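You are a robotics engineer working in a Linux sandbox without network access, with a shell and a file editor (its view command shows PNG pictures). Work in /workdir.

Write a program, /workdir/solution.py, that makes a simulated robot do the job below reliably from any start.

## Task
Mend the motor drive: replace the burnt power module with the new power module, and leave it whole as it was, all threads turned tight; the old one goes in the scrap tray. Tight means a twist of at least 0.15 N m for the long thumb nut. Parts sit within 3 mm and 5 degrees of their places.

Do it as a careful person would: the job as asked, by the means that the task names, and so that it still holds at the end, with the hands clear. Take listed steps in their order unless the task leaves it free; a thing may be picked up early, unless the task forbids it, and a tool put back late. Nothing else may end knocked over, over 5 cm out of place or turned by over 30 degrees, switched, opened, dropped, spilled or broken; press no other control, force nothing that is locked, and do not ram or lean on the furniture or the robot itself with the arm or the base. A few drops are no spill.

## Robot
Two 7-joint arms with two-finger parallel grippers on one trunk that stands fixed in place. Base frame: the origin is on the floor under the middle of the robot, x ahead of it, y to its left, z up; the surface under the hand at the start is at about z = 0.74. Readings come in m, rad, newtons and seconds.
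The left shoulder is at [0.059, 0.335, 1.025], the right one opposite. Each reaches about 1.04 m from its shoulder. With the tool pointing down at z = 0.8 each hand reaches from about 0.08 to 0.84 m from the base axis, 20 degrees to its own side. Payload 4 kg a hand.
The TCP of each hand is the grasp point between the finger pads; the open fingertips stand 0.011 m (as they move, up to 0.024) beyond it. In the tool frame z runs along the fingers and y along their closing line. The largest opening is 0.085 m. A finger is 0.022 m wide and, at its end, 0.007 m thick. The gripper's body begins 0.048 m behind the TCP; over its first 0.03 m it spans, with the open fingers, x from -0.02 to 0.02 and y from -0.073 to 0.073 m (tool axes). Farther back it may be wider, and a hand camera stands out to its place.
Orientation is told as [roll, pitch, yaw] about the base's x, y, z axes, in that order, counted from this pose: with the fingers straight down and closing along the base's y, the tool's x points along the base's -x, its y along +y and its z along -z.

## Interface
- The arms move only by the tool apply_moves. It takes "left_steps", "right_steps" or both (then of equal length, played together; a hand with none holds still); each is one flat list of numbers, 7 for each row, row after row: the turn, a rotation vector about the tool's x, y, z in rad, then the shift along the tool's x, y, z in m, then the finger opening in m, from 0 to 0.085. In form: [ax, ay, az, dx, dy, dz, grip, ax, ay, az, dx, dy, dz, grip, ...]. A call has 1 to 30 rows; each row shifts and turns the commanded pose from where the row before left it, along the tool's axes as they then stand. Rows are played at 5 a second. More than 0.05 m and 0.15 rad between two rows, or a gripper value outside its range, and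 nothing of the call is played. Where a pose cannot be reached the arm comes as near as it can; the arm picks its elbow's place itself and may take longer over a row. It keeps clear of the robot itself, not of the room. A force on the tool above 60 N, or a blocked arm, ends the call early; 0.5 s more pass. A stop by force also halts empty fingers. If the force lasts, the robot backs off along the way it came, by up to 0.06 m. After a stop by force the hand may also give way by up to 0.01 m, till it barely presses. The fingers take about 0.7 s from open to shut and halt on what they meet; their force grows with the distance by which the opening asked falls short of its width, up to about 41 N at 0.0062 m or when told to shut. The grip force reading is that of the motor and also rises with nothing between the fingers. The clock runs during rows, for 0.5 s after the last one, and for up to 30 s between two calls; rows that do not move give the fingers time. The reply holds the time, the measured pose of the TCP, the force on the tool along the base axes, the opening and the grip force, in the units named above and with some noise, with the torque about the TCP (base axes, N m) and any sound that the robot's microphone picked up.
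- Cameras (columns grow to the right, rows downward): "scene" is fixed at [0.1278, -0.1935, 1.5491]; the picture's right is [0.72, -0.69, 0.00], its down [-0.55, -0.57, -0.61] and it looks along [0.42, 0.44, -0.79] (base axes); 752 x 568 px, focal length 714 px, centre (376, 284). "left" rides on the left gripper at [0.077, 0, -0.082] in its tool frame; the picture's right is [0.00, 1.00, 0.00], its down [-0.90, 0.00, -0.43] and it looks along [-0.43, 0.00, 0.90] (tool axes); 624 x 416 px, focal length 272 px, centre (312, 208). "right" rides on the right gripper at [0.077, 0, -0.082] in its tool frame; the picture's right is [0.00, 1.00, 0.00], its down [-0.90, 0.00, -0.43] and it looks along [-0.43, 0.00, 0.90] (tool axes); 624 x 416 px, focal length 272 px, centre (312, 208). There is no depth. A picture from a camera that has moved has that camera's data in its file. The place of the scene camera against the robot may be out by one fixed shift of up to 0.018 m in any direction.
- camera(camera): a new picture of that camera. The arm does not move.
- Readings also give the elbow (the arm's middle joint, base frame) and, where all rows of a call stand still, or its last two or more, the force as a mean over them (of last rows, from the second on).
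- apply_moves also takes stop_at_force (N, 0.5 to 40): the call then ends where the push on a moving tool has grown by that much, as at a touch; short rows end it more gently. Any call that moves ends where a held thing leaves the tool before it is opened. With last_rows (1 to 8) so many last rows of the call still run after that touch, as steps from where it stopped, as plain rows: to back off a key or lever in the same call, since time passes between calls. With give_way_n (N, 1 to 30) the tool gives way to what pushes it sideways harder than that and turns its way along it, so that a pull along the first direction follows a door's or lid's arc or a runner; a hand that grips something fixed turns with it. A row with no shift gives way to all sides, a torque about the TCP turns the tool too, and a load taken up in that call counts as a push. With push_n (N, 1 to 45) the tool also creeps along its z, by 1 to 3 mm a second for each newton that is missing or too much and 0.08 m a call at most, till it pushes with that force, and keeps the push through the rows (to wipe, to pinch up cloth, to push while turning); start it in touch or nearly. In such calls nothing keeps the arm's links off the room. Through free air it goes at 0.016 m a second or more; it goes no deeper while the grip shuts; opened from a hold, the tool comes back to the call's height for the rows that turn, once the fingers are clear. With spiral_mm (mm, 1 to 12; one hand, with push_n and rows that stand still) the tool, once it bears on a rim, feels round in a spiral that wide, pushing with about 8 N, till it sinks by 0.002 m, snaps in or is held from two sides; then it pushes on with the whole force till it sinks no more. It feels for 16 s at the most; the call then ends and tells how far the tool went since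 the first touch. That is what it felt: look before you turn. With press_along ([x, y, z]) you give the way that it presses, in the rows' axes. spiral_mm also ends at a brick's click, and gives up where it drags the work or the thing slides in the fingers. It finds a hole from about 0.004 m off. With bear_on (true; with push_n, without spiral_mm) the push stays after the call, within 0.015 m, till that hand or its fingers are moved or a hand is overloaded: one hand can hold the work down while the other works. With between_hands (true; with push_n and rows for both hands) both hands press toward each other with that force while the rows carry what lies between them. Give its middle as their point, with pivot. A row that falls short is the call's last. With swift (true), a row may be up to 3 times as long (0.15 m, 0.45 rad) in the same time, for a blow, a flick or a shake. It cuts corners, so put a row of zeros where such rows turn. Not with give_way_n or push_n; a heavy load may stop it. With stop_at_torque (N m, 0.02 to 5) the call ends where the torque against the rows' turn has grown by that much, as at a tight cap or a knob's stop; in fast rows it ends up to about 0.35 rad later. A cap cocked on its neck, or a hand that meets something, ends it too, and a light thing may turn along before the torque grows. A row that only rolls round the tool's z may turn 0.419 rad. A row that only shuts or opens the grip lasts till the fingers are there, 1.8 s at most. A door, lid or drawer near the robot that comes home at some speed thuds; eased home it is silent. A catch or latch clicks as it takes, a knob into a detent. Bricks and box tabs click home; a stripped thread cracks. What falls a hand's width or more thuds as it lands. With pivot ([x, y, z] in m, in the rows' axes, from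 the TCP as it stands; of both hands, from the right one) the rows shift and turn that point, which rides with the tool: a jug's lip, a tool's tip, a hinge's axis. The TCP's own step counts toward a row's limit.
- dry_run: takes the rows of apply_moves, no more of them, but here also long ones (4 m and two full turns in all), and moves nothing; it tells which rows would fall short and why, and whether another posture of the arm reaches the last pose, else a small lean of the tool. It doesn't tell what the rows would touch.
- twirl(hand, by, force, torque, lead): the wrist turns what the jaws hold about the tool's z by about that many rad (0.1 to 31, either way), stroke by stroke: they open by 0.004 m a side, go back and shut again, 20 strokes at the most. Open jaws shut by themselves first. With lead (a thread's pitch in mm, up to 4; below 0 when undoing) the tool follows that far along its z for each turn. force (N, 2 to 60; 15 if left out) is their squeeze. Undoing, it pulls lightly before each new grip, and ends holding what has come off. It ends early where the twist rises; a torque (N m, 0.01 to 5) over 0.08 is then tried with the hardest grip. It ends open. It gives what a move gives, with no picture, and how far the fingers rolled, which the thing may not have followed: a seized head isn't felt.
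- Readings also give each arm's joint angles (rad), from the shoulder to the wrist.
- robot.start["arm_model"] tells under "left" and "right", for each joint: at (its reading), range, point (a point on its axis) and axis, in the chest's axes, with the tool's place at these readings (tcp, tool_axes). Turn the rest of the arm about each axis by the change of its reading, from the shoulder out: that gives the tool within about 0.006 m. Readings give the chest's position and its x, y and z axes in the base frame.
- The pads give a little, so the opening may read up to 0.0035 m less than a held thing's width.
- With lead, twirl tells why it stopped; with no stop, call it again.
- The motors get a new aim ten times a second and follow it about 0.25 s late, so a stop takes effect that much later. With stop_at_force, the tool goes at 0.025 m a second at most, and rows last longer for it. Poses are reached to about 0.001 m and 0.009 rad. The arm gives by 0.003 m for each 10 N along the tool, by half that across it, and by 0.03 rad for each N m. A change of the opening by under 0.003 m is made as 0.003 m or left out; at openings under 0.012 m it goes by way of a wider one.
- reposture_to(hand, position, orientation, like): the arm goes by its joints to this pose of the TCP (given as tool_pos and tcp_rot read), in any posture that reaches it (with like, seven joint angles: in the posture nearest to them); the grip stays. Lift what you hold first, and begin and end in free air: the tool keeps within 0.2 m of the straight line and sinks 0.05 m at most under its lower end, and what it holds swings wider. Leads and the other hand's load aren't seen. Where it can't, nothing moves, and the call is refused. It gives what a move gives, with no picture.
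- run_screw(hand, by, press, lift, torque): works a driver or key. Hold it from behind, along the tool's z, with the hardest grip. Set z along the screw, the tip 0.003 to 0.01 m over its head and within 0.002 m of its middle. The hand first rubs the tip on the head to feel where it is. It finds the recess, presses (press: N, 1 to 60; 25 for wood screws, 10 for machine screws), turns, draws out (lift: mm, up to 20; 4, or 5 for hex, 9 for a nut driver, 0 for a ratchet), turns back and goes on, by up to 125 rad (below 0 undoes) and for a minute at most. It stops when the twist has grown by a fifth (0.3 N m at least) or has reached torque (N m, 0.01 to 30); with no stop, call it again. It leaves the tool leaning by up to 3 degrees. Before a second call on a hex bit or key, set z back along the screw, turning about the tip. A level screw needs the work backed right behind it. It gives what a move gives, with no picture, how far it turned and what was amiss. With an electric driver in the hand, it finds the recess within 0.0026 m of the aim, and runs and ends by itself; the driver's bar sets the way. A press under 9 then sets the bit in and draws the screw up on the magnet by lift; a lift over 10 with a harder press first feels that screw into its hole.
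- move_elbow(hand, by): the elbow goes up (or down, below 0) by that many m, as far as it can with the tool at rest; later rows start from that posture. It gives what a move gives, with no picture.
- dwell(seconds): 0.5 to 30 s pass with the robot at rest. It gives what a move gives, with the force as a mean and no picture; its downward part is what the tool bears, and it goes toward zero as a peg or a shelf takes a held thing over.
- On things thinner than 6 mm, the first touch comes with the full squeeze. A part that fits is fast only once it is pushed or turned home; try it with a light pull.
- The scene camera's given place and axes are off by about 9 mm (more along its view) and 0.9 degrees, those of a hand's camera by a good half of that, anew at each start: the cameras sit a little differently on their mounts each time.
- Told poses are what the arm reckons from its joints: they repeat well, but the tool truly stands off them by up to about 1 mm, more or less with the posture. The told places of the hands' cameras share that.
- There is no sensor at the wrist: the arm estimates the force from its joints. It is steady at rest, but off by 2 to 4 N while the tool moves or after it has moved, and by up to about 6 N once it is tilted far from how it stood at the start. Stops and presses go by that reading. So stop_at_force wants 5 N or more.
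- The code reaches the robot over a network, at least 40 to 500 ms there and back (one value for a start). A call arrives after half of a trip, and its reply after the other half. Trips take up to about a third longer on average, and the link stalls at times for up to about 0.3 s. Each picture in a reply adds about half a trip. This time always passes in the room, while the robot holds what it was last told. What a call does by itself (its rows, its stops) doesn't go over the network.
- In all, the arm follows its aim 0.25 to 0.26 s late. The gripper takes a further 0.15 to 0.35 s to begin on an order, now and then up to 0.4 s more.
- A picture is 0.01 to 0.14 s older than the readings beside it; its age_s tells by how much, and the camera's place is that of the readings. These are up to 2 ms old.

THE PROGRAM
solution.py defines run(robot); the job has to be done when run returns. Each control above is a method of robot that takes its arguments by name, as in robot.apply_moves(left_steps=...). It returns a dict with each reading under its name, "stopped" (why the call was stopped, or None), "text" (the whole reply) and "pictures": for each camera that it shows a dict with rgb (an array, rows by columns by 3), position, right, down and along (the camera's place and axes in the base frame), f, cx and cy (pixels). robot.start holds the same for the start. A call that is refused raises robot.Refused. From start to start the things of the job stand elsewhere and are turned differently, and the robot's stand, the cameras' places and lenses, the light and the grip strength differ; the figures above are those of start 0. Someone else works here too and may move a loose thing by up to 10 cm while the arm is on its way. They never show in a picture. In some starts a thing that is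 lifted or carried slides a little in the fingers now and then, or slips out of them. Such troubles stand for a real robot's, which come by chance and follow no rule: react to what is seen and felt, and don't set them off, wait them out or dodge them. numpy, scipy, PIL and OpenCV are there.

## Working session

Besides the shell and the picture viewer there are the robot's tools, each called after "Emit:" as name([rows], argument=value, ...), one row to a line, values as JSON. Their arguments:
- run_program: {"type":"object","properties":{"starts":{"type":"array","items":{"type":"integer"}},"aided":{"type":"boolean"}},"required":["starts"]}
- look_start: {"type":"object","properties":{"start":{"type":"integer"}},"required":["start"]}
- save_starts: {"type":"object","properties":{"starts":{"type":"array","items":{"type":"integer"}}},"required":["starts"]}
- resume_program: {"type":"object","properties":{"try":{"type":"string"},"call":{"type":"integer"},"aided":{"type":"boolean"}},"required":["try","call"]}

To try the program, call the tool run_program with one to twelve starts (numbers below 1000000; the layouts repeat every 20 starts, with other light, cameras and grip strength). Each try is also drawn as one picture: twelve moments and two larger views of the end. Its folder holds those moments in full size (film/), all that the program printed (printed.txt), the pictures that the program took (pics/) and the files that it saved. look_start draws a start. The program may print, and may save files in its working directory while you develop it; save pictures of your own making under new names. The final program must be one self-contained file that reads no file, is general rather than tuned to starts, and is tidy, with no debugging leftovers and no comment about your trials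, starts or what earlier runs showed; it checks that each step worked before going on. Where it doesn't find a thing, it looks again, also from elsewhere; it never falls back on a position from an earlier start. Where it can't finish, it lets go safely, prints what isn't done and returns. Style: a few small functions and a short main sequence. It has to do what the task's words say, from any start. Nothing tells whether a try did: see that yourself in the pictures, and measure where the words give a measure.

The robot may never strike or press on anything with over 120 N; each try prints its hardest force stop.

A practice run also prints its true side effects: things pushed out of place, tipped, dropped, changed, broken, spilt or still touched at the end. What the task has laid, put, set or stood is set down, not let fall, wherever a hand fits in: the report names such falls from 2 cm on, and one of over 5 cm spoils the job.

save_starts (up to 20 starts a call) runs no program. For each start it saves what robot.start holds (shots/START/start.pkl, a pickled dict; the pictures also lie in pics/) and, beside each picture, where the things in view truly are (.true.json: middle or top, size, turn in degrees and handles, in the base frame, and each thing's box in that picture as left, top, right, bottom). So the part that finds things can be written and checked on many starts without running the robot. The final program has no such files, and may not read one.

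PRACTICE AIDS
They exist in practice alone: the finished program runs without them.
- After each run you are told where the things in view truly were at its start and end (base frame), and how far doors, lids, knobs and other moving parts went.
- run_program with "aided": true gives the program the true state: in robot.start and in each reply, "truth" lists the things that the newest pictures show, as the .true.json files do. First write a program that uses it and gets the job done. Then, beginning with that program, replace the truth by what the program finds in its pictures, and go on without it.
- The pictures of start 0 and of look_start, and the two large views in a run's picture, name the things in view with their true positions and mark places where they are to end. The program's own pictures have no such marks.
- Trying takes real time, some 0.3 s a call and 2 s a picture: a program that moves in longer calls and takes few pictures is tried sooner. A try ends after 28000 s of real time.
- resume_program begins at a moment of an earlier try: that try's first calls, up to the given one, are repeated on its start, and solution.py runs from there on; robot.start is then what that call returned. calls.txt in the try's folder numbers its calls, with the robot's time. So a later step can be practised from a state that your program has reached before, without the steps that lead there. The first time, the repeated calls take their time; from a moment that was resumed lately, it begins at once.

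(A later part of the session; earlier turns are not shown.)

```bash
cd /workdir; cat src/z_dev.py src/x_chaos.py; cat dev/show.sh; cat dev/replay.py; ls runs/016_start45 runs/016_start45/film | head -50
```

```text
# ======== development hooks ========
import pickle, time, traceback
np.set_printoptions(precision=1, suppress=True, linewidth=200)
DEV = dict(n=0, truth=[], clock=0, log=[], pic=None, depth=0)
NAMES = {'motor drive': 'motor drive base', 'cooler': 'module cooler', 'thumb nut': 'long thumb nut'}
DEVFILE = []
def say(*a):
    if not DEVFILE: DEVFILE.append(open('dev.txt', 'w'))
    _print(f"[{DEV['n']:3d} {DEV['clock']:6.1f}]", *a, file=DEVFILE[0], flush=True)
_print = print
def print(*a): say('PRINT', *a); _print(f"[{DEV['n']}]", *a)
def truth_line():
    return ' | '.join(f"{t['name'][:8]} {t['centre']} y{t['yaw']:.0f} t{t['tilt']}" for t in DEV['truth'] if t['name'] in
                      ('motor drive base', 'module cooler', 'long thumb nut', 'new power module', 'burnt power module', 'scrap tray'))
def versus(thing, T):
    mid = mapped(T, [0, 0, {'motor drive': .024, 'cooler': .014, 'thumb nut': .017, 'scrap tray': .014}.get(thing.name, .0095)])
    ts = [t for t in DEV['truth'] if t['name'] == NAMES.get(thing.name, thing.name)]
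    if not ts: return f'at {mid * 1e3} tilt {np.degrees(tilt(T)):.1f}'
    t = min(ts, key=lambda t: norm(mid - t['centre']))
    yaw = '' if thing.shape is NUT else f" yaw {np.degrees(wrap(heading(T) - np.radians(t['yaw']))):.1f}({t['yaw']:.0f})"
    return f"err {(mid - t['centre']) * 1e3}{yaw} tilt {np.degrees(tilt(T)):.1f}/{t['tilt']}"
class Proxy:
    def __init__(s, robot): s.r, s.start, s.Refused = robot, robot.start, robot.Refused; DEV['truth'] = robot.start.get('truth', [])
    def __getattr__(s, name):
        def call(**kw):
            r = getattr(s.r, name)(**kw); DEV['n'] += 1; DEV['clock'] = r.get('clock', DEV['clock'])
            if name == 'camera': DEV['truth'] = r.get('truth', []); DEV['pic'] = DEV['n']
            else:
                side = kw.get('hand') or ('left' if 'left_steps' in kw else 'right')
                extra = [l for l in r['text'].split('\n') if l and not l.startswith(('left_', 'right_', 'clock', 'chest', 'right joints', 'left joints', 'stopped in row', 'stopped: '))]
                if len(kw.get(side + '_steps', [])) == 7 and kw[side + '_steps'][2] == 0.07: say('     push', r[side + '_tool_pos'][2], r[side + '_tcp_rot'][2], 'Tz', r[side + '_torque'][2], 'Fz', r[side + '_wrist_force'][2], 'w', r[side + '_width'], r[side + '_gripper_force'], r['stopped'] or '', *extra)
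                elif name != 'apply_moves' or r['stopped'] or extra:
                    say('  ', name, side, {k: round(float(v), 2) for k, v in kw.items() if k in ('by', 'force', 'torque')} or '', r[side + '_tool_pos'], r[side + '_tcp_rot'], 'F', r[side + '_wrist_force'],
                        'w', r[side + '_width'], 'q', np.array(r[side + '_joint angles']), (r['stopped'] or '').replace('the force on the tool changed by', 'force')[:110], ' / '.join(extra)[:200])
            return r
        return call
def _hook(cls, name):
    def deco(f):
        old = getattr(cls, name)
        setattr(cls, name, lambda self, *a, **k: f(old, self, *a, **k))
    return deco
@_hook(Scene, 'examine')
def _(old, self, *a, **k):
    r = old(self, *a, **k); DEV['best'] = max(DEV.get('best', 0), r[0]); return r
@_hook(Scene, 'identify')
def _(old, self, *a, **k):
    r = old(self, *a, **k); DEV['score'] = r[0]; DEV['ident'] = max(DEV.get('ident', 0), r[0]); return r
def _state(scene):
    return [(t.name, t.local if t.local is None else t.local.copy(), t.lost, getattr(t.carrier, 'name', getattr(t.carrier, 'side', None))) for t in scene.things]
@_hook(Scene, 'refit')
def _(old, self, thing, view, *a, **k):
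    DEV['log'].append(dict(kind='follow', n=DEV['pic'], i=self.things.index(thing), state=_state(self), args=a, mount=view.mount.copy(), told=view.told, hand=view.hand[1], width=DEV.get('width'), truth=DEV['truth']))
    DEV['best'] = 0
    if not old(self, thing, view, *a, **k):
        say(f"     follow {thing.name} FAILED {DEV['best']:.2f}", truth_line()); return False
    held = f' held {thing.local[:3, 3] * 1e3} lean {np.degrees(np.arcsin(thing.local[0, 2])):.1f}' if isinstance(thing.carrier, Arm) else ''
    say(f"     follow {thing.name} {DEV['best']:.2f} {versus(thing, thing.pose)}{held}"); return True
@_hook(Scene, 'search')
def _(old, self, thing, views, *a, **k):
    view = views[-1]
    DEV['log'].append(dict(kind='search', n=DEV['pic'], views=[v.meta for v in views], bare=self.bare.copy(), i=self.things.index(thing), state=_state(self), args=(), mount=view.mount.copy(), told=view.told, hand=view.hand[1], width=DEV.get('width'), truth=DEV['truth']))
    DEV['ident'] = 0; t = time.process_time(); r = old(self, thing, views, *a, **k)
    say(f"     search {thing.name} {r} {DEV['ident']:.2f} {time.process_time() - t:.1f}s", versus(thing, thing.pose) if r else truth_line()); return r
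@_hook(Scene, 'seat_score')
def _(old, self, part, seat, views):
    view = views[-1]
    DEV['log'].append(dict(kind='seat', n=DEV['pic'], i=self.things.index(part), state=_state(self), args=(seat,), mount=view.mount.copy(), told=view.told, hand=view.hand[1], width=DEV.get('width'), truth=DEV['truth']))
    r = old(self, part, seat, views); say(f"     seat {part.name} {r:.2f} ({DEV['score']:.2f})", versus(part, self.drive.pose @ seat)); return r
@_hook(Arm, 'view')
def _(old, self, *a):
    DEV['width'] = self.width; v = old(self, *a); v.meta = dict(n=DEV['pic'], hand=v.hand[1], width=self.width, mount=v.mount.copy()); return v
for _name in ('set_aside', 'install', 'run_down', 'tighten', 'recover', 'stand_up'):
    if hasattr(Worker, _name):
        @_hook(Worker, _name)
        def _(old, self, *a, _name=_name, **k):
            say('STEP', _name, [x.name for x in a if hasattr(x, 'name')]); r = old(self, *a, **k)
            say('done', truth_line()); return r
@_hook(Arm, 'feels_tight')
def _(old, self, *a):
    r = old(self, *a); say('     TWIST', r); return r
@_hook(Worker, 'calibrate')
def _(old, self, arm):
    old(self, arm); say('     mount', arm.mount[:3, 3] * 1e3, np.degrees(turn_of(arm.mount)))
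_run = run
def run(robot):
    try: _run(Proxy(robot))
    except Exception: print(traceback.format_exc())
    finally: say('END cpu', time.process_time()); pickle.dump(DEV['log'], open('log.pkl', 'wb'))

# ======== forced drops (dev) ========
MOST_STEPS = 80
CH = dict(rng=None, left=5)
_carry = Worker.carry
def carry(self, part, goal):
    if CH['rng'] is None: CH['rng'] = np.random.default_rng(int(self.arm.robot.start['pictures']['left']['rgb'].sum()) % 100000)
    rng, arm, drive = CH['rng'], self.arm, self.scene.drive.pose
    if CH['left'] and rng.random() < 0.45 and tilt(arm.pose) < UPRIGHT:
        CH['left'] -= 1
        share = rng.random() ** 1.5 * 0.8
        if distance(goal, drive) < distance(part.pose, drive): share = 1 - share
        mid = part.pose.copy(); mid[:3, 3] = goal[:3, 3]; mid[:2, 3] = part.pose[:2, 3] * (1 - share) + goal[:2, 3] * share
        floor = max(self.scene.skyline(part, goal), part.lowest(goal) + part.entry)
        mid = raised(mid, floor - part.entry - part.lowest(mid))
        full = arm.path(goal @ inv(part.local), 0.002); hand = full[int(share * (len(full) - 1))]
        if tilt(hand) < UPRIGHT: mid[:3, :3] = (hand @ part.local)[:3, :3]
        _carry(self, part, mid)
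        say('DROP', part.name, f'share {share:.2f}', 'rel', (inv(drive) @ part.pose)[:3, 3] * 1e3)
        arm.jaws(arm.width + 0.012); arm.jaws(0)
    _carry(self, part, goal)
Worker.carry = carry
#!/bin/bash
# show.sh run from to : compact log
awk -v a=${2:-0} -v b=${3:-9999} '{n=$0; sub(/^\[ */,"",n); n=n+0; if(n>=a&&n<=b) print}' /workdir/runs/$1/dev.txt | grep -v "\] done" | sed -e 's/FAILED \([0-9.]*\) .*/FAILED \1/' -e 's/\(search .* False [0-9.]* [0-9.]*s\) .*/\1/' -e 's/  */ /g' -e 's/power module/pm/' -e 's/apply_moves/am/' -e 's/motor drive/drv/' -e 's/follow/f/' -e "s/{'by': //" -e "s/'force': //" -e "s/'torque': //" | cut -c1-${4:-190}
"""Replays logged refit/search calls on the real pictures."""
import sys,pickle,json,glob,os; sys.path[:0]=['/workdir']
import solution as S
from solution import *
S.say=lambda *a:None
import builtins; print=builtins.print
def entries(run): return pickle.load(open(f'/workdir/runs/{run}/log.pkl','rb'))
def picture(run,n,side=None):
    fs=sorted(glob.glob(f'/workdir/runs/{run}/pics/*.png'),key=lambda f:int(os.path.basename(f).split('_')[0])); fs=[f for f in fs if 'scene' not in f]
    if not n: return fs[:2]
    cams=[int(l.split()[0]) for l in open(f'/workdir/runs/{run}/calls.txt') if l.split()[-1]=='camera']
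    return [fs[2+cams.index(n)]]
class Hand: pass
def load_view(run,e):
    best=None
    for f in picture(run,e['n']):
        j=json.load(open(f[:-4]+'.json')); j['rgb']=cv2.imread(f)[...,::-1]
        d=norm(np.array(j['position'])-e['hand'][:3,3])
        if best is None or d<best[0]: best=(d,j)
    return View(best[1],(hand_shape(e['width']),e['hand']),e['mount'].copy())
def views_of(run,e): return [load_view(run,m) for m in e.get('views',[e])]
def load(run,e):
    view=load_view(run,e)
    sc=Scene(); h=Hand(); h.pose=e['hand']; by={t.name:t for t in sc.things[:2]}
    for t,(name,local,lost,car) in zip(sc.things,e['state']): t.local,t.lost,t.carrier=local,lost,(by.get(car,h) if car else None)
    return sc,sc.things[e['i']],view
def draw(view,bodies,others=(),K=3,crop=True,gain=1):
    im=cv2.resize(np.uint8(np.clip(view.rgb*gain,0,255)),None,fx=K,fy=K,interpolation=cv2.INTER_CUBIC)
    P,N=view.edges(bodies,others); px=view.pixels(P); off,w=view.matches(px,N,0.7)
    for p,s in zip(px,w): cv2.circle(im,tuple(np.int32((p+.5)*K)),1,(int(255*(1-s)),int(255*s),255*int(s<.2)),-1)
    if crop and len(px):
        lo=np.maximum(np.int32((px.min(0)-15)*K),0); hi=np.int32((px.max(0)+15)*K); im=im[lo[1]:hi[1],lo[0]:hi[0]]
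    return im[...,::-1]
def sheet(ims,out,cols=2,size=(640,480)):
    tiles=[]
    for im in ims:
        s=min(size[0]/im.shape[1],size[1]/im.shape[0]); r=cv2.resize(im,None,fx=s,fy=s,interpolation=cv2.INTER_AREA); t=np.zeros((size[1],size[0],3),np.uint8); t[:r.shape[0],:r.shape[1]]=r[:size[1],:size[0]]; tiles.append(t)
    while len(tiles)%cols: tiles.append(tiles[0]*0)
    cv2.imwrite(out,np.vstack([np.hstack(tiles[i:i+cols]) for i in range(0,len(tiles),cols)]))
if __name__=='__main__':
    ims=[]
    for spec in sys.argv[1:]:
        run,n,i=spec.split(':'); e=[e for e in entries(run) if e['n']==int(n) and e['i']==int(i)][0]; sc,t,v=load(run,e)
        vs=views_of(run,e); S.DEV['truth']=e['truth']
        s,T=sc.examine(t,t.pose,vs,e['args'][0],6) if e['kind']=='follow' else best_of(sc.matches(t,vs)) if t.lost else sc.identify(t,sc.drive.pose@e['args'][0],vs,RESTING,2)
        print(spec,t.name,round(s,2),versus(t,T) if T is not None else '')
        ims+=[draw(v,[(t.shape,T)],sc.around(t),gain=float(os.environ.get('GAIN',1))) if T is not None and not os.environ.get('RAW') else np.uint8(v.rgb)[...,::-1] for v in vs]
    sheet(ims,'/workdir/tmp/r.png',cols=3,size=(420,300))
runs/016_start45:
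calls.txt
dev.txt
film
film.png
log.pkl
pics
printed.txt
solution.py

runs/016_start45/film:
00_0s.png
01_36s.png
02_77s.png
03_116s.png
04_339s.png
05_607s.png
06_832s.png
07_1024s.png
08_1264s.png
09_1563s.png
10_2148s.png
11_2427s.png
```

```bash
cd /workdir; grep -E "STEP|PRINT|DROP|search" runs/016_start45/dev.txt | cut -c1-170 | head -120
```

```text
[  0    0.0]      search motor drive True 0.58 1.3s err [ 4.1  3.7 -0. ] yaw -0.1(-113) tilt 0.0/0
[  0    0.0]      search scrap tray False 0.00 0.0s motor dr [0.61, -0.017, 0.764] y-113 t0 | new powe [0.481, -0.153, 0.749] y-103 t0 | module c [0.61, -0.017, 0.788] y-
[  0    0.0]      search new power module True 0.57 0.8s err [2.5 3.4 0.5] yaw -1.0(-103) tilt 0.0/0
[  1   10.2]      search scrap tray True 0.43 1.1s err [-5.1 11.8 -0. ] yaw 89.6(-88) tilt 0.0/0
[  2   19.7] STEP recover []
[ 33   80.6]      search scrap tray True 0.60 4.5s err [ 0.2 -0.3  0. ] yaw 0.1(-88) tilt 0.0/0
[ 40  100.1]      search new power module True 0.61 6.8s err [0.2 0.5 0.5] yaw 0.3(-103) tilt 0.0/0
[ 40  100.1] STEP set_aside ['thumb nut']
[ 67  338.7] STEP set_aside ['thumb nut']
[ 84  573.1] PRINT Trying again: the thumb nut was missed.
[ 84  573.1] STEP recover []
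[ 94  596.3]      search thumb nut False 0.29 4.2s motor dr [0.61, -0.017, 0.764] y-113 t0 | new powe [0.481, -0.153, 0.749] y-103 t0 | module c [0.61, -0.017, 0.788] y-1
[101  616.5]      search thumb nut True 0.60 10.1s err [-0.7  0.6 -2.7] tilt 0.0/0
[108  643.5]      search thumb nut True 0.56 10.5s err [-0.7  0.4 -0.5] tilt 0.4/0
[108  643.5] STEP set_aside ['thumb nut']
[120  670.1] DROP thumb nut share 0.54 rel [-15.3 -67.1  74.1]
[122  673.5] PRINT Trying again: the thumb nut slipped out of the fingers.
[122  673.5] STEP recover []
[130  688.3]      search thumb nut True 0.56 10.6s err [-0.7  0.2 -0.5] tilt 0.7/0
[130  688.3] STEP set_aside ['thumb nut']
[142  714.2] DROP thumb nut share 0.61 rel [-37.  -92.   78.7]
[144  717.2] PRINT Trying again: the thumb nut slipped out of the fingers.
[144  717.2] STEP recover []
[153  732.6]      search thumb nut True 0.55 9.7s err [-0.2 -0.6 -0.7] tilt 21.9/21
[153  732.6] STEP set_aside ['thumb nut']
[171  767.0] PRINT Trying again: the right arm was stopped.
[171  767.0] STEP recover []
[172  768.6] STEP set_aside ['thumb nut']
[182  778.0] PRINT Trying again: the right arm was stopped.
[182  778.0] STEP recover []
[183  779.6] STEP set_aside ['thumb nut']
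[193  788.3] PRINT Trying again: the right arm was stopped.
[193  788.3] STEP recover []
[194  789.9] STEP set_aside ['thumb nut']
[204  798.4] PRINT Trying again: the right arm was stopped.
[204  798.4] STEP recover []
[205  800.0] STEP set_aside ['thumb nut']
[215  808.5] PRINT Trying again: the right arm was stopped.
[215  808.5] STEP recover []
[216  810.0] STEP set_aside ['thumb nut']
[226  818.8] PRINT Trying again: the right arm was stopped.
[226  818.8] STEP recover []
[227  820.4] STEP set_aside ['thumb nut']
[237  829.8] PRINT Trying again: the right arm was stopped.
[237  829.8] STEP recover []
[238  831.4] STEP set_aside ['thumb nut']
[248  841.0] PRINT Trying again: the right arm was stopped.
[248  841.0] STEP recover []
[249  842.7] STEP set_aside ['thumb nut']
[259  851.2] PRINT Trying again: the right arm was stopped.
[259  851.2] STEP recover []
[260  852.8] STEP set_aside ['thumb nut']
[272  862.8] PRINT Trying again: the right arm was stopped.
[272  862.8] STEP recover []
[273  864.4] STEP set_aside ['thumb nut']
[285  874.5] PRINT Trying again: the right arm was stopped.
[285  874.5] STEP recover []
[286  876.1] STEP set_aside ['thumb nut']
[298  886.2] PRINT Trying again: the right arm was stopped.
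[298  886.2] STEP recover []
[299  887.8] STEP set_aside ['thumb nut']
[311  897.8] PRINT Trying again: the right arm was stopped.
[311  897.8] STEP recover []
[312  899.4] STEP set_aside ['thumb nut']
[324  909.5] PRINT Trying again: the right arm was stopped.
[324  909.5] STEP recover []
[325  911.1] STEP set_aside ['thumb nut']
[337  921.5] PRINT Trying again: the right arm was stopped.
[337  921.5] STEP recover []
[338  923.0] STEP set_aside ['thumb nut']
[350  933.0] PRINT Trying again: the right arm was stopped.
[350  933.0] STEP recover []
[351  934.6] STEP set_aside ['thumb nut']
[363  945.0] PRINT Trying again: the right arm was stopped.
[363  945.0] STEP recover []
[364  946.6] STEP set_aside ['thumb nut']
[376  956.7] PRINT Trying again: the right arm was stopped.
[376  956.7] STEP recover []
[377  958.3] STEP set_aside ['thumb nut']
[389  968.4] PRINT Trying again: the right arm was stopped.
[389  968.4] STEP recover []
[390  970.0] STEP set_aside ['thumb nut']
[402  980.0] PRINT Trying again: the right arm was stopped.
[402  980.0] STEP recover []
[403  981.6] STEP set_aside ['thumb nut']
[415  991.6] PRINT Trying again: the right arm was stopped.
[415  991.6] STEP recover []
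[416  993.2] STEP set_aside ['thumb nut']
[439 1011.2] PRINT Trying again: the right arm was stopped.
[439 1011.2] STEP recover []
[440 1012.9] STEP set_aside ['thumb nut']
[477 1040.9] PRINT Trying again: the thumb nut does not go into its place.
[477 1040.9] STEP recover []
[478 1042.5] STEP set_aside ['thumb nut']
[500 1065.1] PRINT Trying again: the thumb nut does not go into its place.
[500 1065.1] STEP recover []
[501 1066.9] STEP set_aside ['thumb nut']
[511 1076.4] PRINT Trying again: the right arm was stopped.
[511 1076.4] STEP recover []
[512 1078.0] STEP set_aside ['thumb nut']
[522 1086.4] PRINT Trying again: the right arm was stopped.
[522 1086.4] STEP recover []
[523 1088.0] STEP set_aside ['thumb nut']
[533 1096.6] PRINT Trying again: the right arm was stopped.
[533 1096.6] STEP recover []
[534 1098.2] STEP set_aside ['thumb nut']
[544 1106.8] PRINT Trying again: the right arm was stopped.
[544 1106.8] STEP recover []
[545 1108.3] STEP set_aside ['thumb nut']
[555 1116.8] PRINT Trying again: the right arm was stopped.
[555 1116.8] STEP recover []
[556 1118.4] STEP set_aside ['thumb nut']
[566 1126.8] PRINT Trying again: the right arm was stopped.
[566 1126.8] STEP recover []
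[567 1128.5] STEP set_aside ['thumb nut']
[577 1137.0] PRINT Trying again: the right arm was stopped.
[577 1137.0] STEP recover []
[578 1138.6] STEP set_aside ['thumb nut']
[590 1149.1] PRINT Trying again: the thumb nut is not where it was.
[590 1149.1] STEP recover []
```

View /workdir/runs/016_start45/film.png

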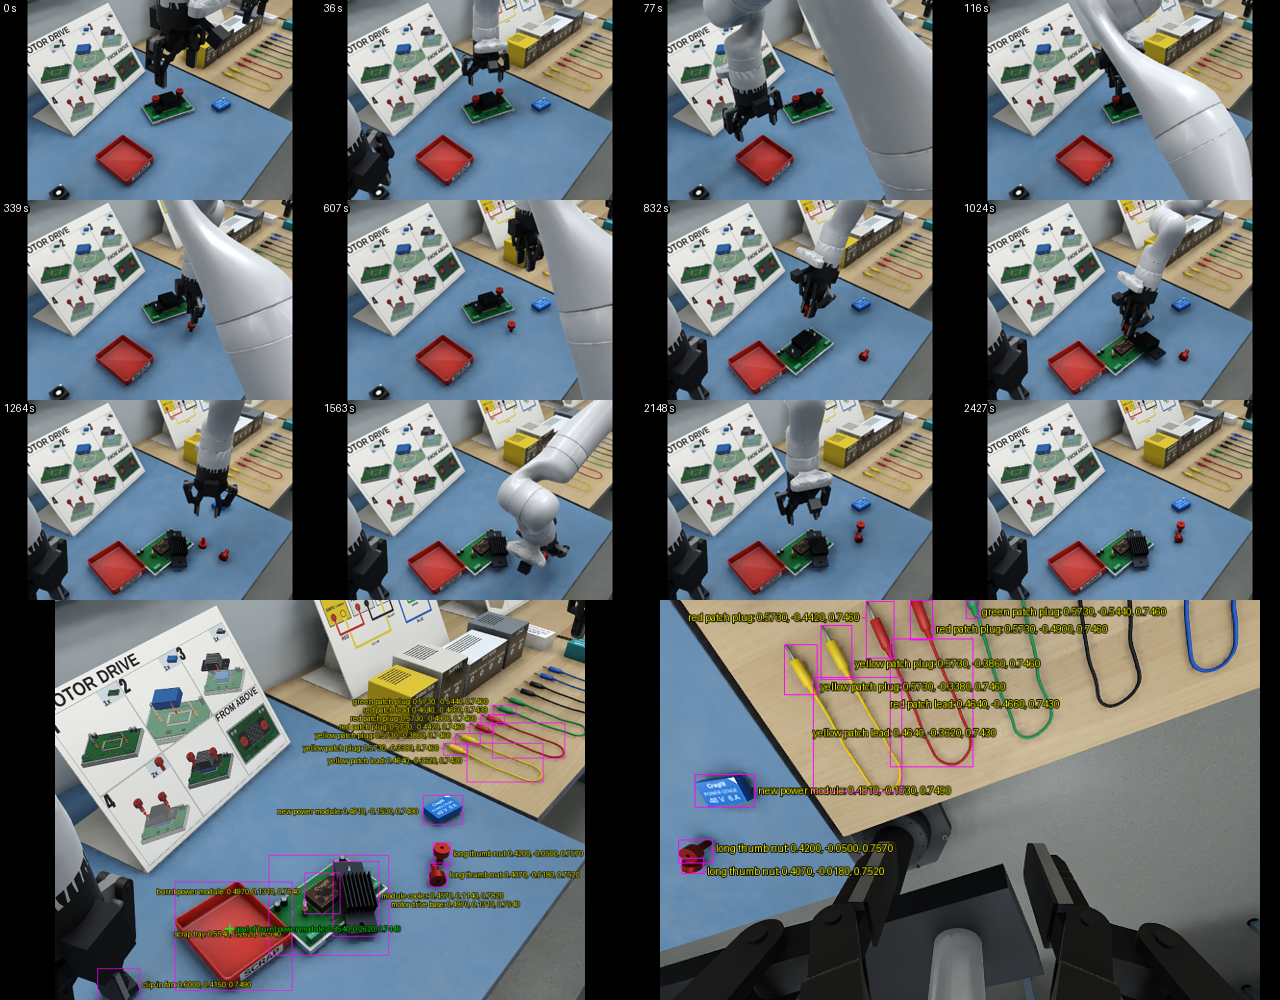

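```bash
cd /workdir; dev/show.sh 016_start45 67 200 230; grep "\] done" runs/016_start45/dev.txt | head -8 | cut -c1-330
```

```text
[ 67 338.7] f thumb nut 0.61 err [ 0.1 -0. 0. ] tilt 0.0/0
[ 67 338.7] STEP set_aside ['thumb nut']
[ 69 346.1] reposture_to left [0.4199, 0.4801, 1.0001] [0.0, 0.0, -2.759] F [2.1, -1.3, 1.7] w 0.0408 q [-0.5 0.2 -0.1 1.7 0. 1.2 -0. ] 
[ 72 350.9] f drv 0.66 err [-0.2 0.2 -0. ] yaw 0.1(-113) tilt 0.0/0
[ 74 352.2] f drv 0.66 err [-0. 0.1 -0. ] yaw 0.1(-113) tilt 0.0/0
[ 76 354.8] f drv 0.62 err [-0.3 -0.2 -0. ] yaw 0.0(-113) tilt 0.0/0
[ 78 432.7] twirl right -16.0, 20.0, 0.6} [0.5925, -0.0578, 0.8293] [0.007, 0.004, 0.639] F [0.2, -0.9, 2.0] w 0.0381 q [ 0.1 1. -0.8 1.2 0.7 1.2 2.9] fingers rolled: -15.184 / strokes: 6
[ 79 432.7] f drv 0.59 err [-0.3 0.1 -0. ] yaw 0.0(-113) tilt 0.0/0
[ 81 504.1] twirl right -16.0, 20.0, 0.6} [0.5924, -0.0572, 0.8289] [-0.012, -0.001, 0.637] F [-0.8, -1.2, 1.6] w 0.0381 q [ 0.1 1. -0.8 1.2 0.7 1.2 2.9] fingers rolled: -12.566 / strokes: 5
[ 82 504.1] f drv 0.59 err [-0.4 0.1 -0. ] yaw -0.1(-113) tilt 0.0/0
[ 84 573.1] twirl right -16.0, 20.0, 0.6} [0.5919, -0.0572, 0.8347] [-0.009, -0.005, 0.637] F [-0.6, -1.9, 1.9] w 0.0248 q [ 0.1 1. -0.8 1.2 0.7 1.2 2.9] it has come off its thread and is still held fingers rolled: -12.566 / strok
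[ 84 573.1] PRINT Trying again: the thumb nut was missed.
[ 84 573.1] STEP recover []
[ 88 585.7] reposture_to right [0.4196, -0.4801, 0.9999] [0.0, 0.0, 2.756] F [-1.8, -2.4, 1.6] w 0.0408 q [-0.5 0.2 -0.1 1.7 0. 1.2 -0. ] 
[ 94 596.3] seat thumb nut 0.00 (0.00) err [33.8 81.5 -2.7] tilt 0.0/0
[ 94 596.3] seat thumb nut 0.00 (0.00) err [-0.7 0.6 -2.7] tilt 0.0/0
[ 94 596.3] search thumb nut False 0.29 4.2s
[101 616.5] seat thumb nut 0.00 (0.00) err [33.8 81.5 -2.7] tilt 0.0/0
[101 616.5] seat thumb nut 0.51 (0.51) err [-0.7 0.6 -2.7] tilt 0.0/0
[101 616.5] search thumb nut True 0.60 10.1s err [-0.7 0.6 -2.7] tilt 0.0/0
[102 632.8] reposture_to left [0.4201, 0.4802, 1.0003] [-0.002, -0.002, -2.756] F [2.8, -2.1, 1.5] w 0.0408 q [-0.5 0.2 -0.1 1.7 0. 1.2 -0. ] 
[108 643.5] seat thumb nut 0.00 (0.00) err [33.8 81.5 -2.7] tilt 0.0/0
[108 643.5] seat thumb nut 0.37 (0.37) err [-0.7 0.6 -2.7] tilt 0.0/0
[108 643.5] search thumb nut True 0.56 10.5s err [-0.7 0.4 -0.5] tilt 0.4/0
[108 643.5] STEP set_aside ['thumb nut']
[111 659.9] f thumb nut 0.54 err [-0.5 0.3 -0.5] tilt 0.4/0
[113 661.2] f thumb nut 0.53 err [-0.3 0.3 -0.5] tilt 0.4/0
[115 663.7] f thumb nut 0.55 err [-0.6 -0. -0.5] tilt 0.4/0
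[119 668.0] f thumb nut FAILED 0.32
[120 670.1] DROP thumb nut share 0.54 rel [-15.3 -67.1 74.1]
[122 673.5] PRINT Trying again: the thumb nut slipped out of the fingers.
[122 673.5] STEP recover []
[130 688.3] seat thumb nut 0.00 (0.00) err [66.8 19.5 -2.7] tilt 0.0/0
[130 688.3] seat thumb nut 0.00 (0.00) err [ 32.3 -61.4 -2.7] tilt 0.0/0
[130 688.3] search thumb nut True 0.56 10.6s err [-0.7 0.2 -0.5] tilt 0.7/0
[130 688.3] STEP set_aside ['thumb nut']
[133 705.0] f thumb nut 0.53 err [-0.5 0.1 -0.5] tilt 0.7/0
[135 706.3] f thumb nut 0.52 err [-0.5 0. -0.5] tilt 0.7/0
[137 708.8] f thumb nut 0.57 err [-0.5 0.1 -0.5] tilt 0.7/0
[141 712.5] f thumb nut FAILED 0.26
[142 714.2] DROP thumb nut share 0.61 rel [-37. -92. 78.7]
[144 717.2] PRINT Trying again: the thumb nut slipped out of the fingers.
[144 717.2] STEP recover []
[153 732.6] seat thumb nut 0.00 (0.00) err [ 63.8 -3.5 -13.7] tilt 0.0/21
[153 732.6] seat thumb nut 0.00 (0.00) err [ 29.3 -84.4 -13.7] tilt 0.0/21
[153 732.6] search thumb nut True 0.55 9.7s err [-0.2 -0.6 -0.7] tilt 21.9/21
[153 732.6] STEP set_aside ['thumb nut']
[156 750.1] f thumb nut 0.57 err [-0.2 -0.6 -0.7] tilt 21.9/21
[158 751.4] f thumb nut 0.58 err [-0.3 -0.5 -0.7] tilt 21.9/21
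[160 753.9] f thumb nut 0.47 err [-0.3 -0.5 -0.7] tilt 21.9/21
[163 756.5] f thumb nut 0.41 err [-0.1 0.4 -0.6] tilt 22.0/21 held [ 10.3 -0. -43.6] lean -22.2
[166 762.4] f thumb nut 0.43 err [-3.4 3.4 2.8] tilt 1.1/13 held [ 6.4 0.1 -39.2] lean -22.2
[168 763.8] f thumb nut FAILED 0.12
[170 765.2] f thumb nut FAILED 0.12
[171 767.0] am right [0.5304, 0.0861, 0.8016] [0.009, 0.393, -0.832] F [0.0, -1.5, 5.1] w 0.0228 q [ 0.2 1.2 -0.9 1. 0.5 1.2 1.4] stopped in row 2 (right hand): the arm was blocked (hand on something outside); the commanded pose i
[171 767.0] PRINT Trying again: the right arm was stopped.
[171 767.0] STEP recover []
[172 768.6] am right [0.5303, 0.0864, 0.869] [0.01, 0.393, -0.832] F [0.0, -1.3, 2.3] w 0.0228 q [ 0.2 1.1 -1. 1. 0.5 1.3 1.4] stops so far: 1
[172 768.6] STEP set_aside ['thumb nut']
[173 768.6] f thumb nut FAILED 0.10
[174 770.3] am right [0.5296, 0.0864, 0.8683] [-0.002, -0.003, -0.836] F [-0.1, -1.2, 3.2] w 0.0228 q [ 0.4 1. -0.8 1. 0.7 1.3 1.2] stops so far: 1
[175 772.5] am right [0.5194, 0.0814, 0.8161] [0.0, 0.003, -1.766] F [-0.5, -0.8, 1.9] w 0.0228 q [ 0.5 1. -0.6 1.1 0.5 1.1 0.3] stops so far: 1
[176 773.9] am right [0.5199, 0.0791, 0.8139] [-0.01, 0.382, -1.772] F [0.1, -5.6, -0.4] w 0.0228 q [ 0.2 0.9 -0.7 1.5 0.5 0.6 0.4] stops so far: 1
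[177 773.9] f thumb nut FAILED 0.09
[178 775.5] am right [0.5205, 0.0784, 0.8047] [-0.012, 0.393, -1.768] F [-5.8, -17.6, 23.0] w 0.0228 q [ 0.2 1. -0.7 1.5 0.5 0.6 0.4] stops so far: 1
[179 775.5] f thumb nut FAILED 0.14
[180 776.8] am right [0.5205, 0.0784, 0.8043] [-0.004, 0.394, -1.761] F [-9.9, -29.7, 45.4] w 0.0228 q [ 0.2 0.9 -0.7 1.5 0.5 0.6 0.4] stops so far: 1
[181 776.8] f thumb nut FAILED 0.14
[182 778.0] am right [0.5197, 0.0783, 0.8053] [-0.005, 0.394, -1.757] F [-2.1, -5.0, 4.4] w 0.0228 q [ 0.2 0.9 -0.7 1.5 0.5 0.6 0.4] stopped in row 2 (right hand): the force on the tool passed its limit at 74 N (the readings are f
[182 778.0] PRINT Trying again: the right arm was stopped.
[182 778.0] STEP recover []
[183 779.6] am right [0.5214, 0.0793, 0.8682] [-0.002, 0.395, -1.761] F [-1.1, -0.4, 0.3] w 0.0228 q [ 0.2 0.9 -0.8 1.5 0.5 0.7 0.4] stops so far: 2, the hardest at 74 N
[183 779.6] STEP set_aside ['thumb nut']
[184 779.6] f thumb nut FAILED 0.15
[185 781.4] am right [0.5205, 0.0799, 0.8683] [0.002, 0.0, -1.759] F [-1.2, -0.3, 1.4] w 0.0228 q [ 0.5 1. -0.6 1.1 0.5 1.3 0.4] stops so far: 2, the hardest at 74 N
[186 782.8] am right [0.5195, 0.0807, 0.8148] [0.0, -0.002, -1.768] F [-1.1, -0.4, 2.4] w 0.0228 q [ 0.5 1. -0.6 1.1 0.5 1.2 0.3] stops so far: 2, the hardest at 74 N
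[187 784.2] am right [0.5188, 0.0796, 0.8142] [-0.009, 0.389, -1.768] F [-0.8, -3.9, -0.2] w 0.0228 q [ 0.2 0.9 -0.7 1.5 0.5 0.6 0.4] stops so far: 2, the hardest at 74 N
[188 784.2] f thumb nut FAILED 0.09
[189 785.7] am right [0.5199, 0.0793, 0.8051] [-0.012, 0.389, -1.766] F [-5.6, -14.8, 23.4] w 0.0228 q [ 0.2 1. -0.7 1.5 0.5 0.6 0.4] stops so far: 2, the hardest at 74 N
[190 785.7] f thumb nut FAILED 0.10
[191 787.0] am right [0.5199, 0.0792, 0.8041] [-0.004, 0.395, -1.765] F [-10.1, -25.5, 45.2] w 0.0228 q [ 0.2 1. -0.7 1.5 0.5 0.6 0.4] stops so far: 2, the hardest at 74 N
[192 787.0] f thumb nut FAILED 0.10
[193 788.3] am right [0.5203, 0.0793, 0.8055] [-0.004, 0.398, -1.763] F [-1.7, -3.4, 4.7] w 0.0228 q [ 0.2 0.9 -0.7 1.5 0.5 0.6 0.4] stopped in row 2 (right hand): the force on the tool passed its limit at 72 N (the readings are f
[193 788.3] PRINT Trying again: the right arm was stopped.
[193 788.3] STEP recover []
[194 789.9] am right [0.5203, 0.0797, 0.8677] [-0.004, 0.398, -1.765] F [0.2, -0.5, 1.3] w 0.0228 q [ 0.2 0.9 -0.8 1.5 0.5 0.7 0.4] stops so far: 3, the hardest at 74 N
[194 789.9] STEP set_aside ['thumb nut']
[195 789.9] f thumb nut FAILED 0.11
[196 791.6] am right [0.5204, 0.0797, 0.8675] [-0.003, 0.0, -1.767] F [-0.4, -0.4, 1.5] w 0.0228 q [ 0.5 1. -0.6 1. 0.5 1.3 0.4] stops so far: 3, the hardest at 74 N
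[197 793.0] am right [0.5191, 0.0821, 0.8148] [-0.003, 0.0, -1.767] F [0.0, -1.2, 2.0] w 0.0228 q [ 0.5 1. -0.6 1.1 0.5 1.2 0.3] stops so far: 3, the hardest at 74 N
[198 794.4] am right [0.5189, 0.0801, 0.8157] [0.0, 0.387, -1.757] F [0.1, -3.0, 1.2] w 0.0228 q [ 0.2 0.9 -0.7 1.5 0.5 0.6 0.4] stops so far: 3, the hardest at 74 N
[199 794.4] f thumb nut FAILED 0.12
[200 795.9] am right [0.5197, 0.0799, 0.8045] [-0.009, 0.396, -1.766] F [-4.3, -14.4, 25.2] w 0.0228 q [ 0.2 1. -0.7 1.5 0.5 0.6 0.4] stops so far: 3, the hardest at 74 N
[  2   19.7] done motor dr [0.61, -0.017, 0.764] y-113 t0 | new powe [0.481, -0.153, 0.749] y-103 t0 | module c [0.61, -0.017, 0.788] y-113 t0 | long thu [0.627, 0.023, 0.796] y-113 t0 | long thu [0.593, -0.058, 0.796] y-113 t0 | burnt po [0.61, -0.017, 0.764] y-113 t0 | scrap tr [0.557, 0.231, 0.754] y-88 t0
[ 67  338.7] done motor dr [0.61, -0.017, 0.764] y-113 t0 | new powe [0.481, -0.153, 0.749] y-103 t0 | module c [0.61, -0.017, 0.788] y-113 t0 | long thu [0.489, 0.009, 0.757] y50 t0 | long thu [0.593, -0.058, 0.796] y-113 t0 | burnt po [0.61, -0.017, 0.764] y-113 t0 | scrap tr [0.557, 0.231, 0.754] y-88 t0
[108  643.5] done motor dr [0.61, -0.017, 0.764] y-113 t0 | new powe [0.481, -0.153, 0.749] y-103 t0 | module c [0.61, -0.017, 0.788] y-113 t0 | long thu [0.489, 0.009, 0.757] y50 t0 | long thu [0.593, -0.058, 0.801] y35 t0 | burnt po [0.61, -0.017, 0.764] y-113 t0 | scrap tr [0.557, 0.231, 0.754] y-88 t0
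[130  688.3] done motor dr [0.554, 0.048, 0.764] y-83 t0 | new powe [0.481, -0.153, 0.749] y-103 t0 | module c [0.554, 0.048, 0.788] y-84 t0 | long thu [0.489, 0.009, 0.757] y50 t0 | long thu [0.56, 0.004, 0.801] y46 t0 | burnt po [0.554, 0.048, 0.764] y-83 t0 | scrap tr [0.557, 0.231, 0.754] y-88 t0
[153  732.6] done motor dr [0.545, 0.069, 0.777] y-84 t21 | new powe [0.481, -0.153, 0.749] y-103 t0 | module c [0.554, 0.069, 0.799] y-84 t21 | long thu [0.491, 0.009, 0.757] y50 t6 | long thu [0.563, 0.027, 0.812] y32 t21 | burnt po [0.545, 0.069, 0.777] y-84 t21 | scrap tr [0.557, 0.231, 0.754] y-88 t0
[598 1163.7] done motor dr [0.497, 0.131, 0.764] y-94 t0 | new powe [0.481, -0.153, 0.749] y-103 t0 | module c [0.458, 0.115, 0.782] y-41 t20 | long thu [0.354, 0.027, 0.752] y-173 t90 | long thu [0.425, 0.036, 0.757] y-119 t180 | burnt po [0.497, 0.131, 0.764] y-93 t0 | scrap tr [0.554, 0.262, 0.754] y-96 t0
[613 1202.5] done motor dr [0.497, 0.131, 0.764] y-94 t0 | new powe [0.481, -0.153, 0.749] y-103 t0 | module c [0.458, 0.115, 0.782] y-41 t20 | long thu [0.354, 0.027, 0.752] y-173 t90 | long thu [0.425, 0.036, 0.757] y-119 t180 | burnt po [0.497, 0.131, 0.764] y-93 t0 | scrap tr [0.554, 0.262, 0.754] y-96 t0
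[628 1235.8] done motor dr [0.497, 0.131, 0.764] y-94 t0 | new powe [0.481, -0.153, 0.749] y-103 t0 | module c [0.458, 0.115, 0.782] y-41 t20 | long thu [0.354, 0.027, 0.752] y-173 t90 | long thu [0.425, 0.036, 0.757] y-119 t180 | burnt po [0.497, 0.131, 0.764] y-93 t0 | scrap tr [0.554, 0.262, 0.754] y-96 t0
```

```bash
cd /workdir; for s in 51 44 47; do echo "=== $s"; grep -E "PRINT|DROP|search" runs/016_start$s/dev.txt | grep -v "^\[  [0-2] " | sed -e 's/\(search .* False [0-9.]* [0-9.]*s\) .*/\1/' -e 's/  */ /g' | cut -c1-130; done
```

```text
=== 51
[ 34 82.5] search scrap tray True 0.57 5.7s err [ 0.6 -0.2 0. ] yaw 179.4(-119) tilt 0.0/0
[ 42 104.2] search new power module True 0.59 6.4s err [-0.2 -0.4 0.5] yaw -0.0(-80) tilt 0.0/0
[ 60 341.4] PRINT Trying again: the thumb nut slipped out of the fingers.
[ 68 357.2] search thumb nut True 0.64 5.8s err [0. 0.3 0. ] tilt 0.0/0
[ 86 590.5] DROP thumb nut share 0.02 rel [43.4 2.9 73. ]
[ 88 592.9] PRINT Trying again: the thumb nut slipped out of the fingers.
[ 97 611.5] search thumb nut True 0.51 3.3s err [ 0.7 -1.8 -2.2] tilt 90.1/90
[103 628.8] search thumb nut True 0.53 10.4s err [0.7 0. 0.6] tilt 90.0/90
[133 683.4] search thumb nut True 0.68 8.6s err [-0.3 0. 0. ] tilt 0.0/0
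[165 735.2] PRINT Trying again: the burnt power module slipped out of the fingers.
[173 746.8] search burnt power module True 0.63 12.6s err [-0.6 0.5 0.2] yaw -0.2(-95) tilt 0.0/0
[228 826.7] PRINT Trying again: the cooler slipped out of the fingers.
[236 841.8] search cooler True 0.61 16.5s err [ 0.3 -0.3 0. ] yaw -0.9(-64) tilt 0.0/0
[248 871.9] DROP cooler share 0.36 rel [ 93.9 -17.4 56.2]
[250 874.7] PRINT Trying again: the cooler slipped out of the fingers.
[258 889.3] search cooler True 0.55 20.1s err [-0.1 -0.3 -0.7] yaw -0.7(-79) tilt 18.2/18
[288 953.2] search cooler True 0.63 19.3s err [0.5 0.2 0. ] yaw 0.1(-149) tilt 0.0/0
[300 990.7] DROP cooler share 0.85 rel [26.1 -3.3 60.2]
[351 1040.7] DROP thumb nut share 0.86 rel [43.7 8.9 72.4]
[353 1043.2] PRINT Trying again: the thumb nut slipped out of the fingers.
[361 1056.9] search thumb nut True 0.59 8.3s err [-0.3 -0.3 -0.8] tilt 0.2/0
[374 1082.9] DROP thumb nut share 0.69 rel [24.8 88.5 73. ]
[376 1085.8] PRINT Trying again: the thumb nut slipped out of the fingers.
[384 1100.9] search thumb nut True 0.63 8.8s err [ 0.1 0.3 -0.1] tilt 180.0/180
[414 1155.1] search thumb nut True 0.52 8.7s err [-0.2 -0.6 -1.5] tilt 89.8/90
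[444 1208.5] search thumb nut True 0.68 8.9s err [ 0.4 -0.1 -0. ] tilt 0.0/0
=== 44
[ 33 76.3] search scrap tray True 0.66 4.8s err [ 0.8 -0.1 -0. ] yaw -179.8(-82) tilt 0.0/0
[ 40 95.9] search new power module True 0.59 6.8s err [0.5 0.2 0.5] yaw 0.5(-99) tilt 0.0/0
[ 86 560.4] DROP thumb nut share 0.69 rel [-93. 3.1 71.7]
[ 88 562.9] PRINT Trying again: the thumb nut slipped out of the fingers.
[ 96 579.0] search thumb nut True 0.67 10.3s err [ 0.9 -0.2 0. ] tilt 0.0/0
[145 650.6] PRINT Trying again: the new power module is not where it was.
[152 664.3] search new power module True 0.61 11.2s err [ 0.4 -0.1 0.5] yaw -0.2(-95) tilt 0.0/0
[158 689.0] search new power module True 0.60 8.6s err [0.4 0.1 0.5] yaw 0.1(-95) tilt 0.0/0
[217 760.9] DROP thumb nut share 0.52 rel [-28.4 -58.8 72.5]
[219 763.4] PRINT Trying again: the thumb nut slipped out of the fingers.
[227 776.3] search thumb nut True 0.62 10.9s err [ 0.2 -0.1 -0. ] tilt 0.0/0
[239 803.7] DROP thumb nut share 0.39 rel [-35.1 -35.7 72.8]
[241 806.3] PRINT Trying again: the thumb nut slipped out of the fingers.
[249 818.6] search thumb nut True 0.61 13.2s err [-0.1 0.4 -0.7] tilt 0.2/0
[255 843.3] PRINT Trying again: the thumb nut was met too early.
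[262 854.9] search thumb nut True 0.62 12.3s err [-0.3 0.2 -1.1] tilt 0.3/0
[268 878.4] PRINT Trying again: the thumb nut was met too early.
[275 889.7] search thumb nut True 0.61 10.8s err [-0.5 0.3 -0.9] tilt 1.4/0
[281 910.8] PRINT Trying again: the thumb nut was met too early.
[288 922.3] search thumb nut True 0.61 10.5s err [ 0. 0.2 -0.9] tilt 1.0/0
[294 943.5] PRINT Trying again: the thumb nut was met too early.
[301 955.1] search thumb nut True 0.61 9.4s err [-0.1 0.1 -0.8] tilt 1.3/0
[307 975.2] PRINT Trying again: the thumb nut was met too early.
[314 986.9] search thumb nut True 0.60 10.5s err [-0.3 0.3 -0.7] tilt 0.9/0
[320 1007.2] PRINT Trying again: the thumb nut was met too early.
[327 1018.7] search thumb nut True 0.60 8.4s err [-0.1 0.3 -0.9] tilt 0.5/0
[333 1037.0] PRINT Trying again: the thumb nut was met too early.
[340 1048.6] search thumb nut True 0.61 8.1s err [ 0.1 0.2 -0.8] tilt 1.4/0
[346 1066.2] PRINT Trying again: the thumb nut was met too early.
[353 1077.9] search thumb nut True 0.61 6.8s err [-0.5 0.1 -0.7] tilt 1.8/0
[359 1094.9] PRINT Trying again: the thumb nut was met too early.
[366 1106.8] search thumb nut True 0.60 8.6s err [-0.4 0.2 -0.9] tilt 1.6/0
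[380 1137.2] DROP thumb nut share 0.61 rel [-19.3 -88.4 73.3]
[382 1139.7] PRINT Trying again: the thumb nut slipped out of the fingers.
[390 1152.8] search thumb nut True 0.62 8.4s err [ 0.4 0.4 -0.1] tilt 180.0/180
[420 1203.4] search thumb nut True 0.56 10.5s err [ 0.4 0.2 -1.8] tilt 90.0/90
[450 1255.8] search thumb nut True 0.69 6.2s err [ 0.5 -0.3 0. ] tilt 0.0/0
[462 1278.3] DROP thumb nut share 0.93 rel [-41.2 -9.7 72.8]
[464 1280.8] PRINT Trying again: the thumb nut slipped out of the fingers.
[472 1292.8] search thumb nut True 0.61 8.1s err [ 350.6 -164.6 -6.6] tilt 73.0/0
[480 1318.6] search thumb nut False 0.27 5.1s
[486 1336.9] search thumb nut True 0.60 8.3s err [ 0.1 2. -2.2] tilt 5.4/0
[492 1358.3] search thumb nut True 0.58 8.0s err [-0.2 -0.5 -0.7] tilt 0.9/0
=== 47
[ 33 78.0] search scrap tray True 0.61 5.1s err [-0.2 0.8 0. ] yaw 179.7(-86) tilt 0.0/0
[ 41 100.3] search new power module True 0.63 6.5s err [0. 0.9 0.5] yaw -0.4(-66) tilt 0.0/0
[171 667.0] PRINT Trying again: the cooler is not where it was.
[178 677.4] search cooler True 0.57 17.9s err [-0.4 0.7 0. ] yaw 0.0(-29) tilt 0.0/0
[213 741.1] DROP thumb nut share 0.85 rel [-35.6 -18.8 70.9]
[215 743.8] PRINT Trying again: the thumb nut slipped out of the fingers.
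[223 757.1] search thumb nut True 0.58 9.9s err [ 0.4 0.8 -1. ] tilt 0.4/0
[257 809.2] DROP thumb nut share 0.76 rel [-34.2 -31.6 72.4]
[259 811.7] PRINT Trying again: the thumb nut slipped out of the fingers.
[267 825.0] search thumb nut True 0.55 12.8s err [ 0.1 1.4 -1.5] tilt 89.7/90
[297 881.9] search thumb nut True 0.68 9.8s err [-0.2 1.2 0. ] tilt 0.0/0
[345 1084.5] DROP thumb nut share 0.99 rel [42.9 -3.1 72.3]
[347 1087.2] PRINT Trying again: the thumb nut slipped out of the fingers.
[355 1100.6] search thumb nut True 0.56 10.2s err [0.3 1.6 0.6] tilt 90.0/90
[361 1124.7] search thumb nut True 0.54 9.7s err [391.5 6.1 -1.6] tilt 73.0/90
[361 1124.7] PRINT Stopped: there is no way to move the thumb nut.
[363 1141.6] PRINT Not done: put back the cooler and tighten its nuts.
```

```bash
cd /workdir; grep -E "\] done|DROP" runs/016_start51/dev.txt | cut -c1-75 | awk '{k=$0; sub(/^\[[^]]*\]/,"",k); if(k!=p) print; p=k}'; dev/show.sh 016_start51 296 352 210 | grep -v "f drv 0" | head -70
```

```text
[  2   21.8] done motor dr [0.399, 0.015, 0.764] y-95 t0 | new powe [0.503,
[ 68  357.2] done motor dr [0.4, 0.015, 0.764] y-96 t0 | new powe [0.503, -
[ 86  590.5] DROP thumb nut share 0.02 rel [43.4  2.9 73. ]
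[103  628.8] done motor dr [0.401, 0.014, 0.764] y-95 t0 | new powe [0.503,
[173  746.8] done motor dr [0.4, 0.014, 0.764] y-95 t0 | new powe [0.503, -
[193  784.5] done motor dr [0.401, 0.014, 0.764] y-95 t0 | new powe [0.503,
[215  811.8] done motor dr [0.401, 0.014, 0.764] y-95 t0 | new powe [0.401,
[248  871.9] DROP cooler share 0.36 rel [ 93.9 -17.4  56.2]
[258  889.3] done motor dr [0.401, 0.014, 0.764] y-95 t0 | new powe [0.401,
[300  990.7] DROP cooler share 0.85 rel [26.1 -3.3 60.2]
[338 1025.0] done motor dr [0.408, 0.077, 0.764] y-96 t0 | new powe [0.408,
[351 1040.7] DROP thumb nut share 0.86 rel [43.7  8.9 72.4]
[361 1056.9] done motor dr [0.408, 0.077, 0.764] y-96 t0 | new powe [0.408,
[374 1082.9] DROP thumb nut share 0.69 rel [24.8 88.5 73. ]
[384 1100.9] done motor dr [0.408, 0.077, 0.764] y-96 t0 | new powe [0.408,
[299 988.0] f cooler 0.56 err [0.4 0.4 0.2] yaw 0.1(-149) tilt 0.0/0 held [ 0.2 -0.1 -26.2] lean 0.1
[300 990.7] DROP cooler share 0.85 rel [26.1 -3.3 60.2]
[303 993.6] f cooler FAILED 0.24
[305 995.1] f cooler FAILED 0.32
[307 996.7] f cooler FAILED 0.34
[309 998.2] f cooler 0.37 err [-1.1 0.6 4.1] yaw 2.8(-95) tilt 0.4/11 held [ 5.5 0.8 -38.3] lean 0.1
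[311 999.9] f cooler 0.34 err [-1.5 1.8 4.7] yaw 3.6(-97) tilt 0.4/11 held [ 6. 1.2 -37.9] lean 0.1
[313 1003.5] am left [0.4077, 0.0607, 0.8246] [0.0, -0.005, 1.424] F [-0.7, -1.5, 0.5] w 0.0441 q [ 0.2 0.7 -0.7 1.8 0.6 0.8 0.5] stopped in row 7 (left hand): force as much as was asked; the commanded pose now
[314 1003.5] f cooler 0.33 err [-2. 0.6 4.6] yaw 4.0(-99) tilt 0.1/11 held [ 5.4 1.2 -37.7] lean 0.1
[316 1004.9] f cooler 0.37 err [-1.3 0.8 4.3] yaw 3.8(-99) tilt 0.6/11 held [ 5.5 0.9 -37.9] lean 0.1
[318 1006.5] f cooler 0.39 err [-0.6 1. 3.9] yaw 2.4(-99) tilt 0.4/9 held [ 5.6 0.7 -38.2] lean 0.1
[320 1007.8] f cooler 0.40 err [-1. 0.7 3.1] yaw 1.9(-98) tilt 0.4/6 held [ 5.7 0.5 -38.6] lean 0.1
[322 1009.2] f cooler 0.39 err [-1.1 0.2 4. ] yaw 2.1(-98) tilt 0.2/6 held [ 5.7 0.4 -38.5] lean 0.1
[324 1013.0] am left [0.4077, 0.0703, 0.8219] [0.003, 0.007, 1.452] F [-0.7, 1.1, -1.4] w 0.0441 q [ 0.2 0.7 -0.7 1.8 0.6 0.8 0.5] stopped in row 9 (left hand): force as much as was asked; the commanded pose no
[325 1013.0] f cooler 0.47 err [-0.5 0.6 -1.7] yaw 0.8(-97) tilt 0.5/5 held [ 7.9 0.4 -41.7] lean 0.1
[327 1014.5] f cooler 0.48 err [0.1 0.2 0.4] yaw 0.2(-97) tilt 0.6/3 held [ 7.2 -0.2 -42.1] lean 0.1
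[329 1016.0] f cooler 0.48 err [ 0. 1.1 -0.6] yaw -0.5(-96) tilt 0.3/4 held [ 7.4 -0.3 -43. ] lean 0.1
[331 1017.4] f cooler 0.50 err [ 0.7 1. -2.5] yaw -0.4(-96) tilt 0.5/4 held [ 7.6 -0.6 -44.3] lean 0.1
[333 1018.8] f cooler 0.50 err [ 0.4 0.5 -2.2] yaw -1.0(-95) tilt 0.2/4 held [ 7.6 -0.6 -44.4] lean 0.1
[334 1022.4] am left [0.4072, 0.0699, 0.8178] [-0.004, -0.005, 1.485] F [-1.1, 0.4, 2.0] w 0.0441 q [ 0.2 0.7 -0.6 1.9 0.6 0.8 0.5] stopped in row 14 (left hand): force as much as was asked; the commanded pose 
[335 1022.4] f cooler 0.47 err [-0.2 0.9 0. ] yaw 0.1(-95) tilt 0.2/4 held [ 7.2 -0.1 -42.4] lean 0.1
[338 1025.0] seat cooler 0.59 (0.59) err [ 0.2 0.4 -0.4] yaw -0.9(-95) tilt 0.0/0
[338 1025.0] STEP install ['thumb nut', 'drv']
[342 1031.2] f thumb nut 0.59 err [0.3 0.1 0. ] tilt 0.0/0
[344 1032.7] f thumb nut 0.57 err [-0. 0. 0.] tilt 0.0/0
[346 1034.9] f thumb nut 0.55 err [ 0.2 -0.1 0. ] tilt 0.0/0
[350 1039.1] f thumb nut 0.55 err [ 0.4 -0.2 0.4] tilt 0.1/0 held [ -0.1 -0.3 -44.4] lean 0.3
[351 1040.7] DROP thumb nut share 0.86 rel [43.7 8.9 72.4]
```

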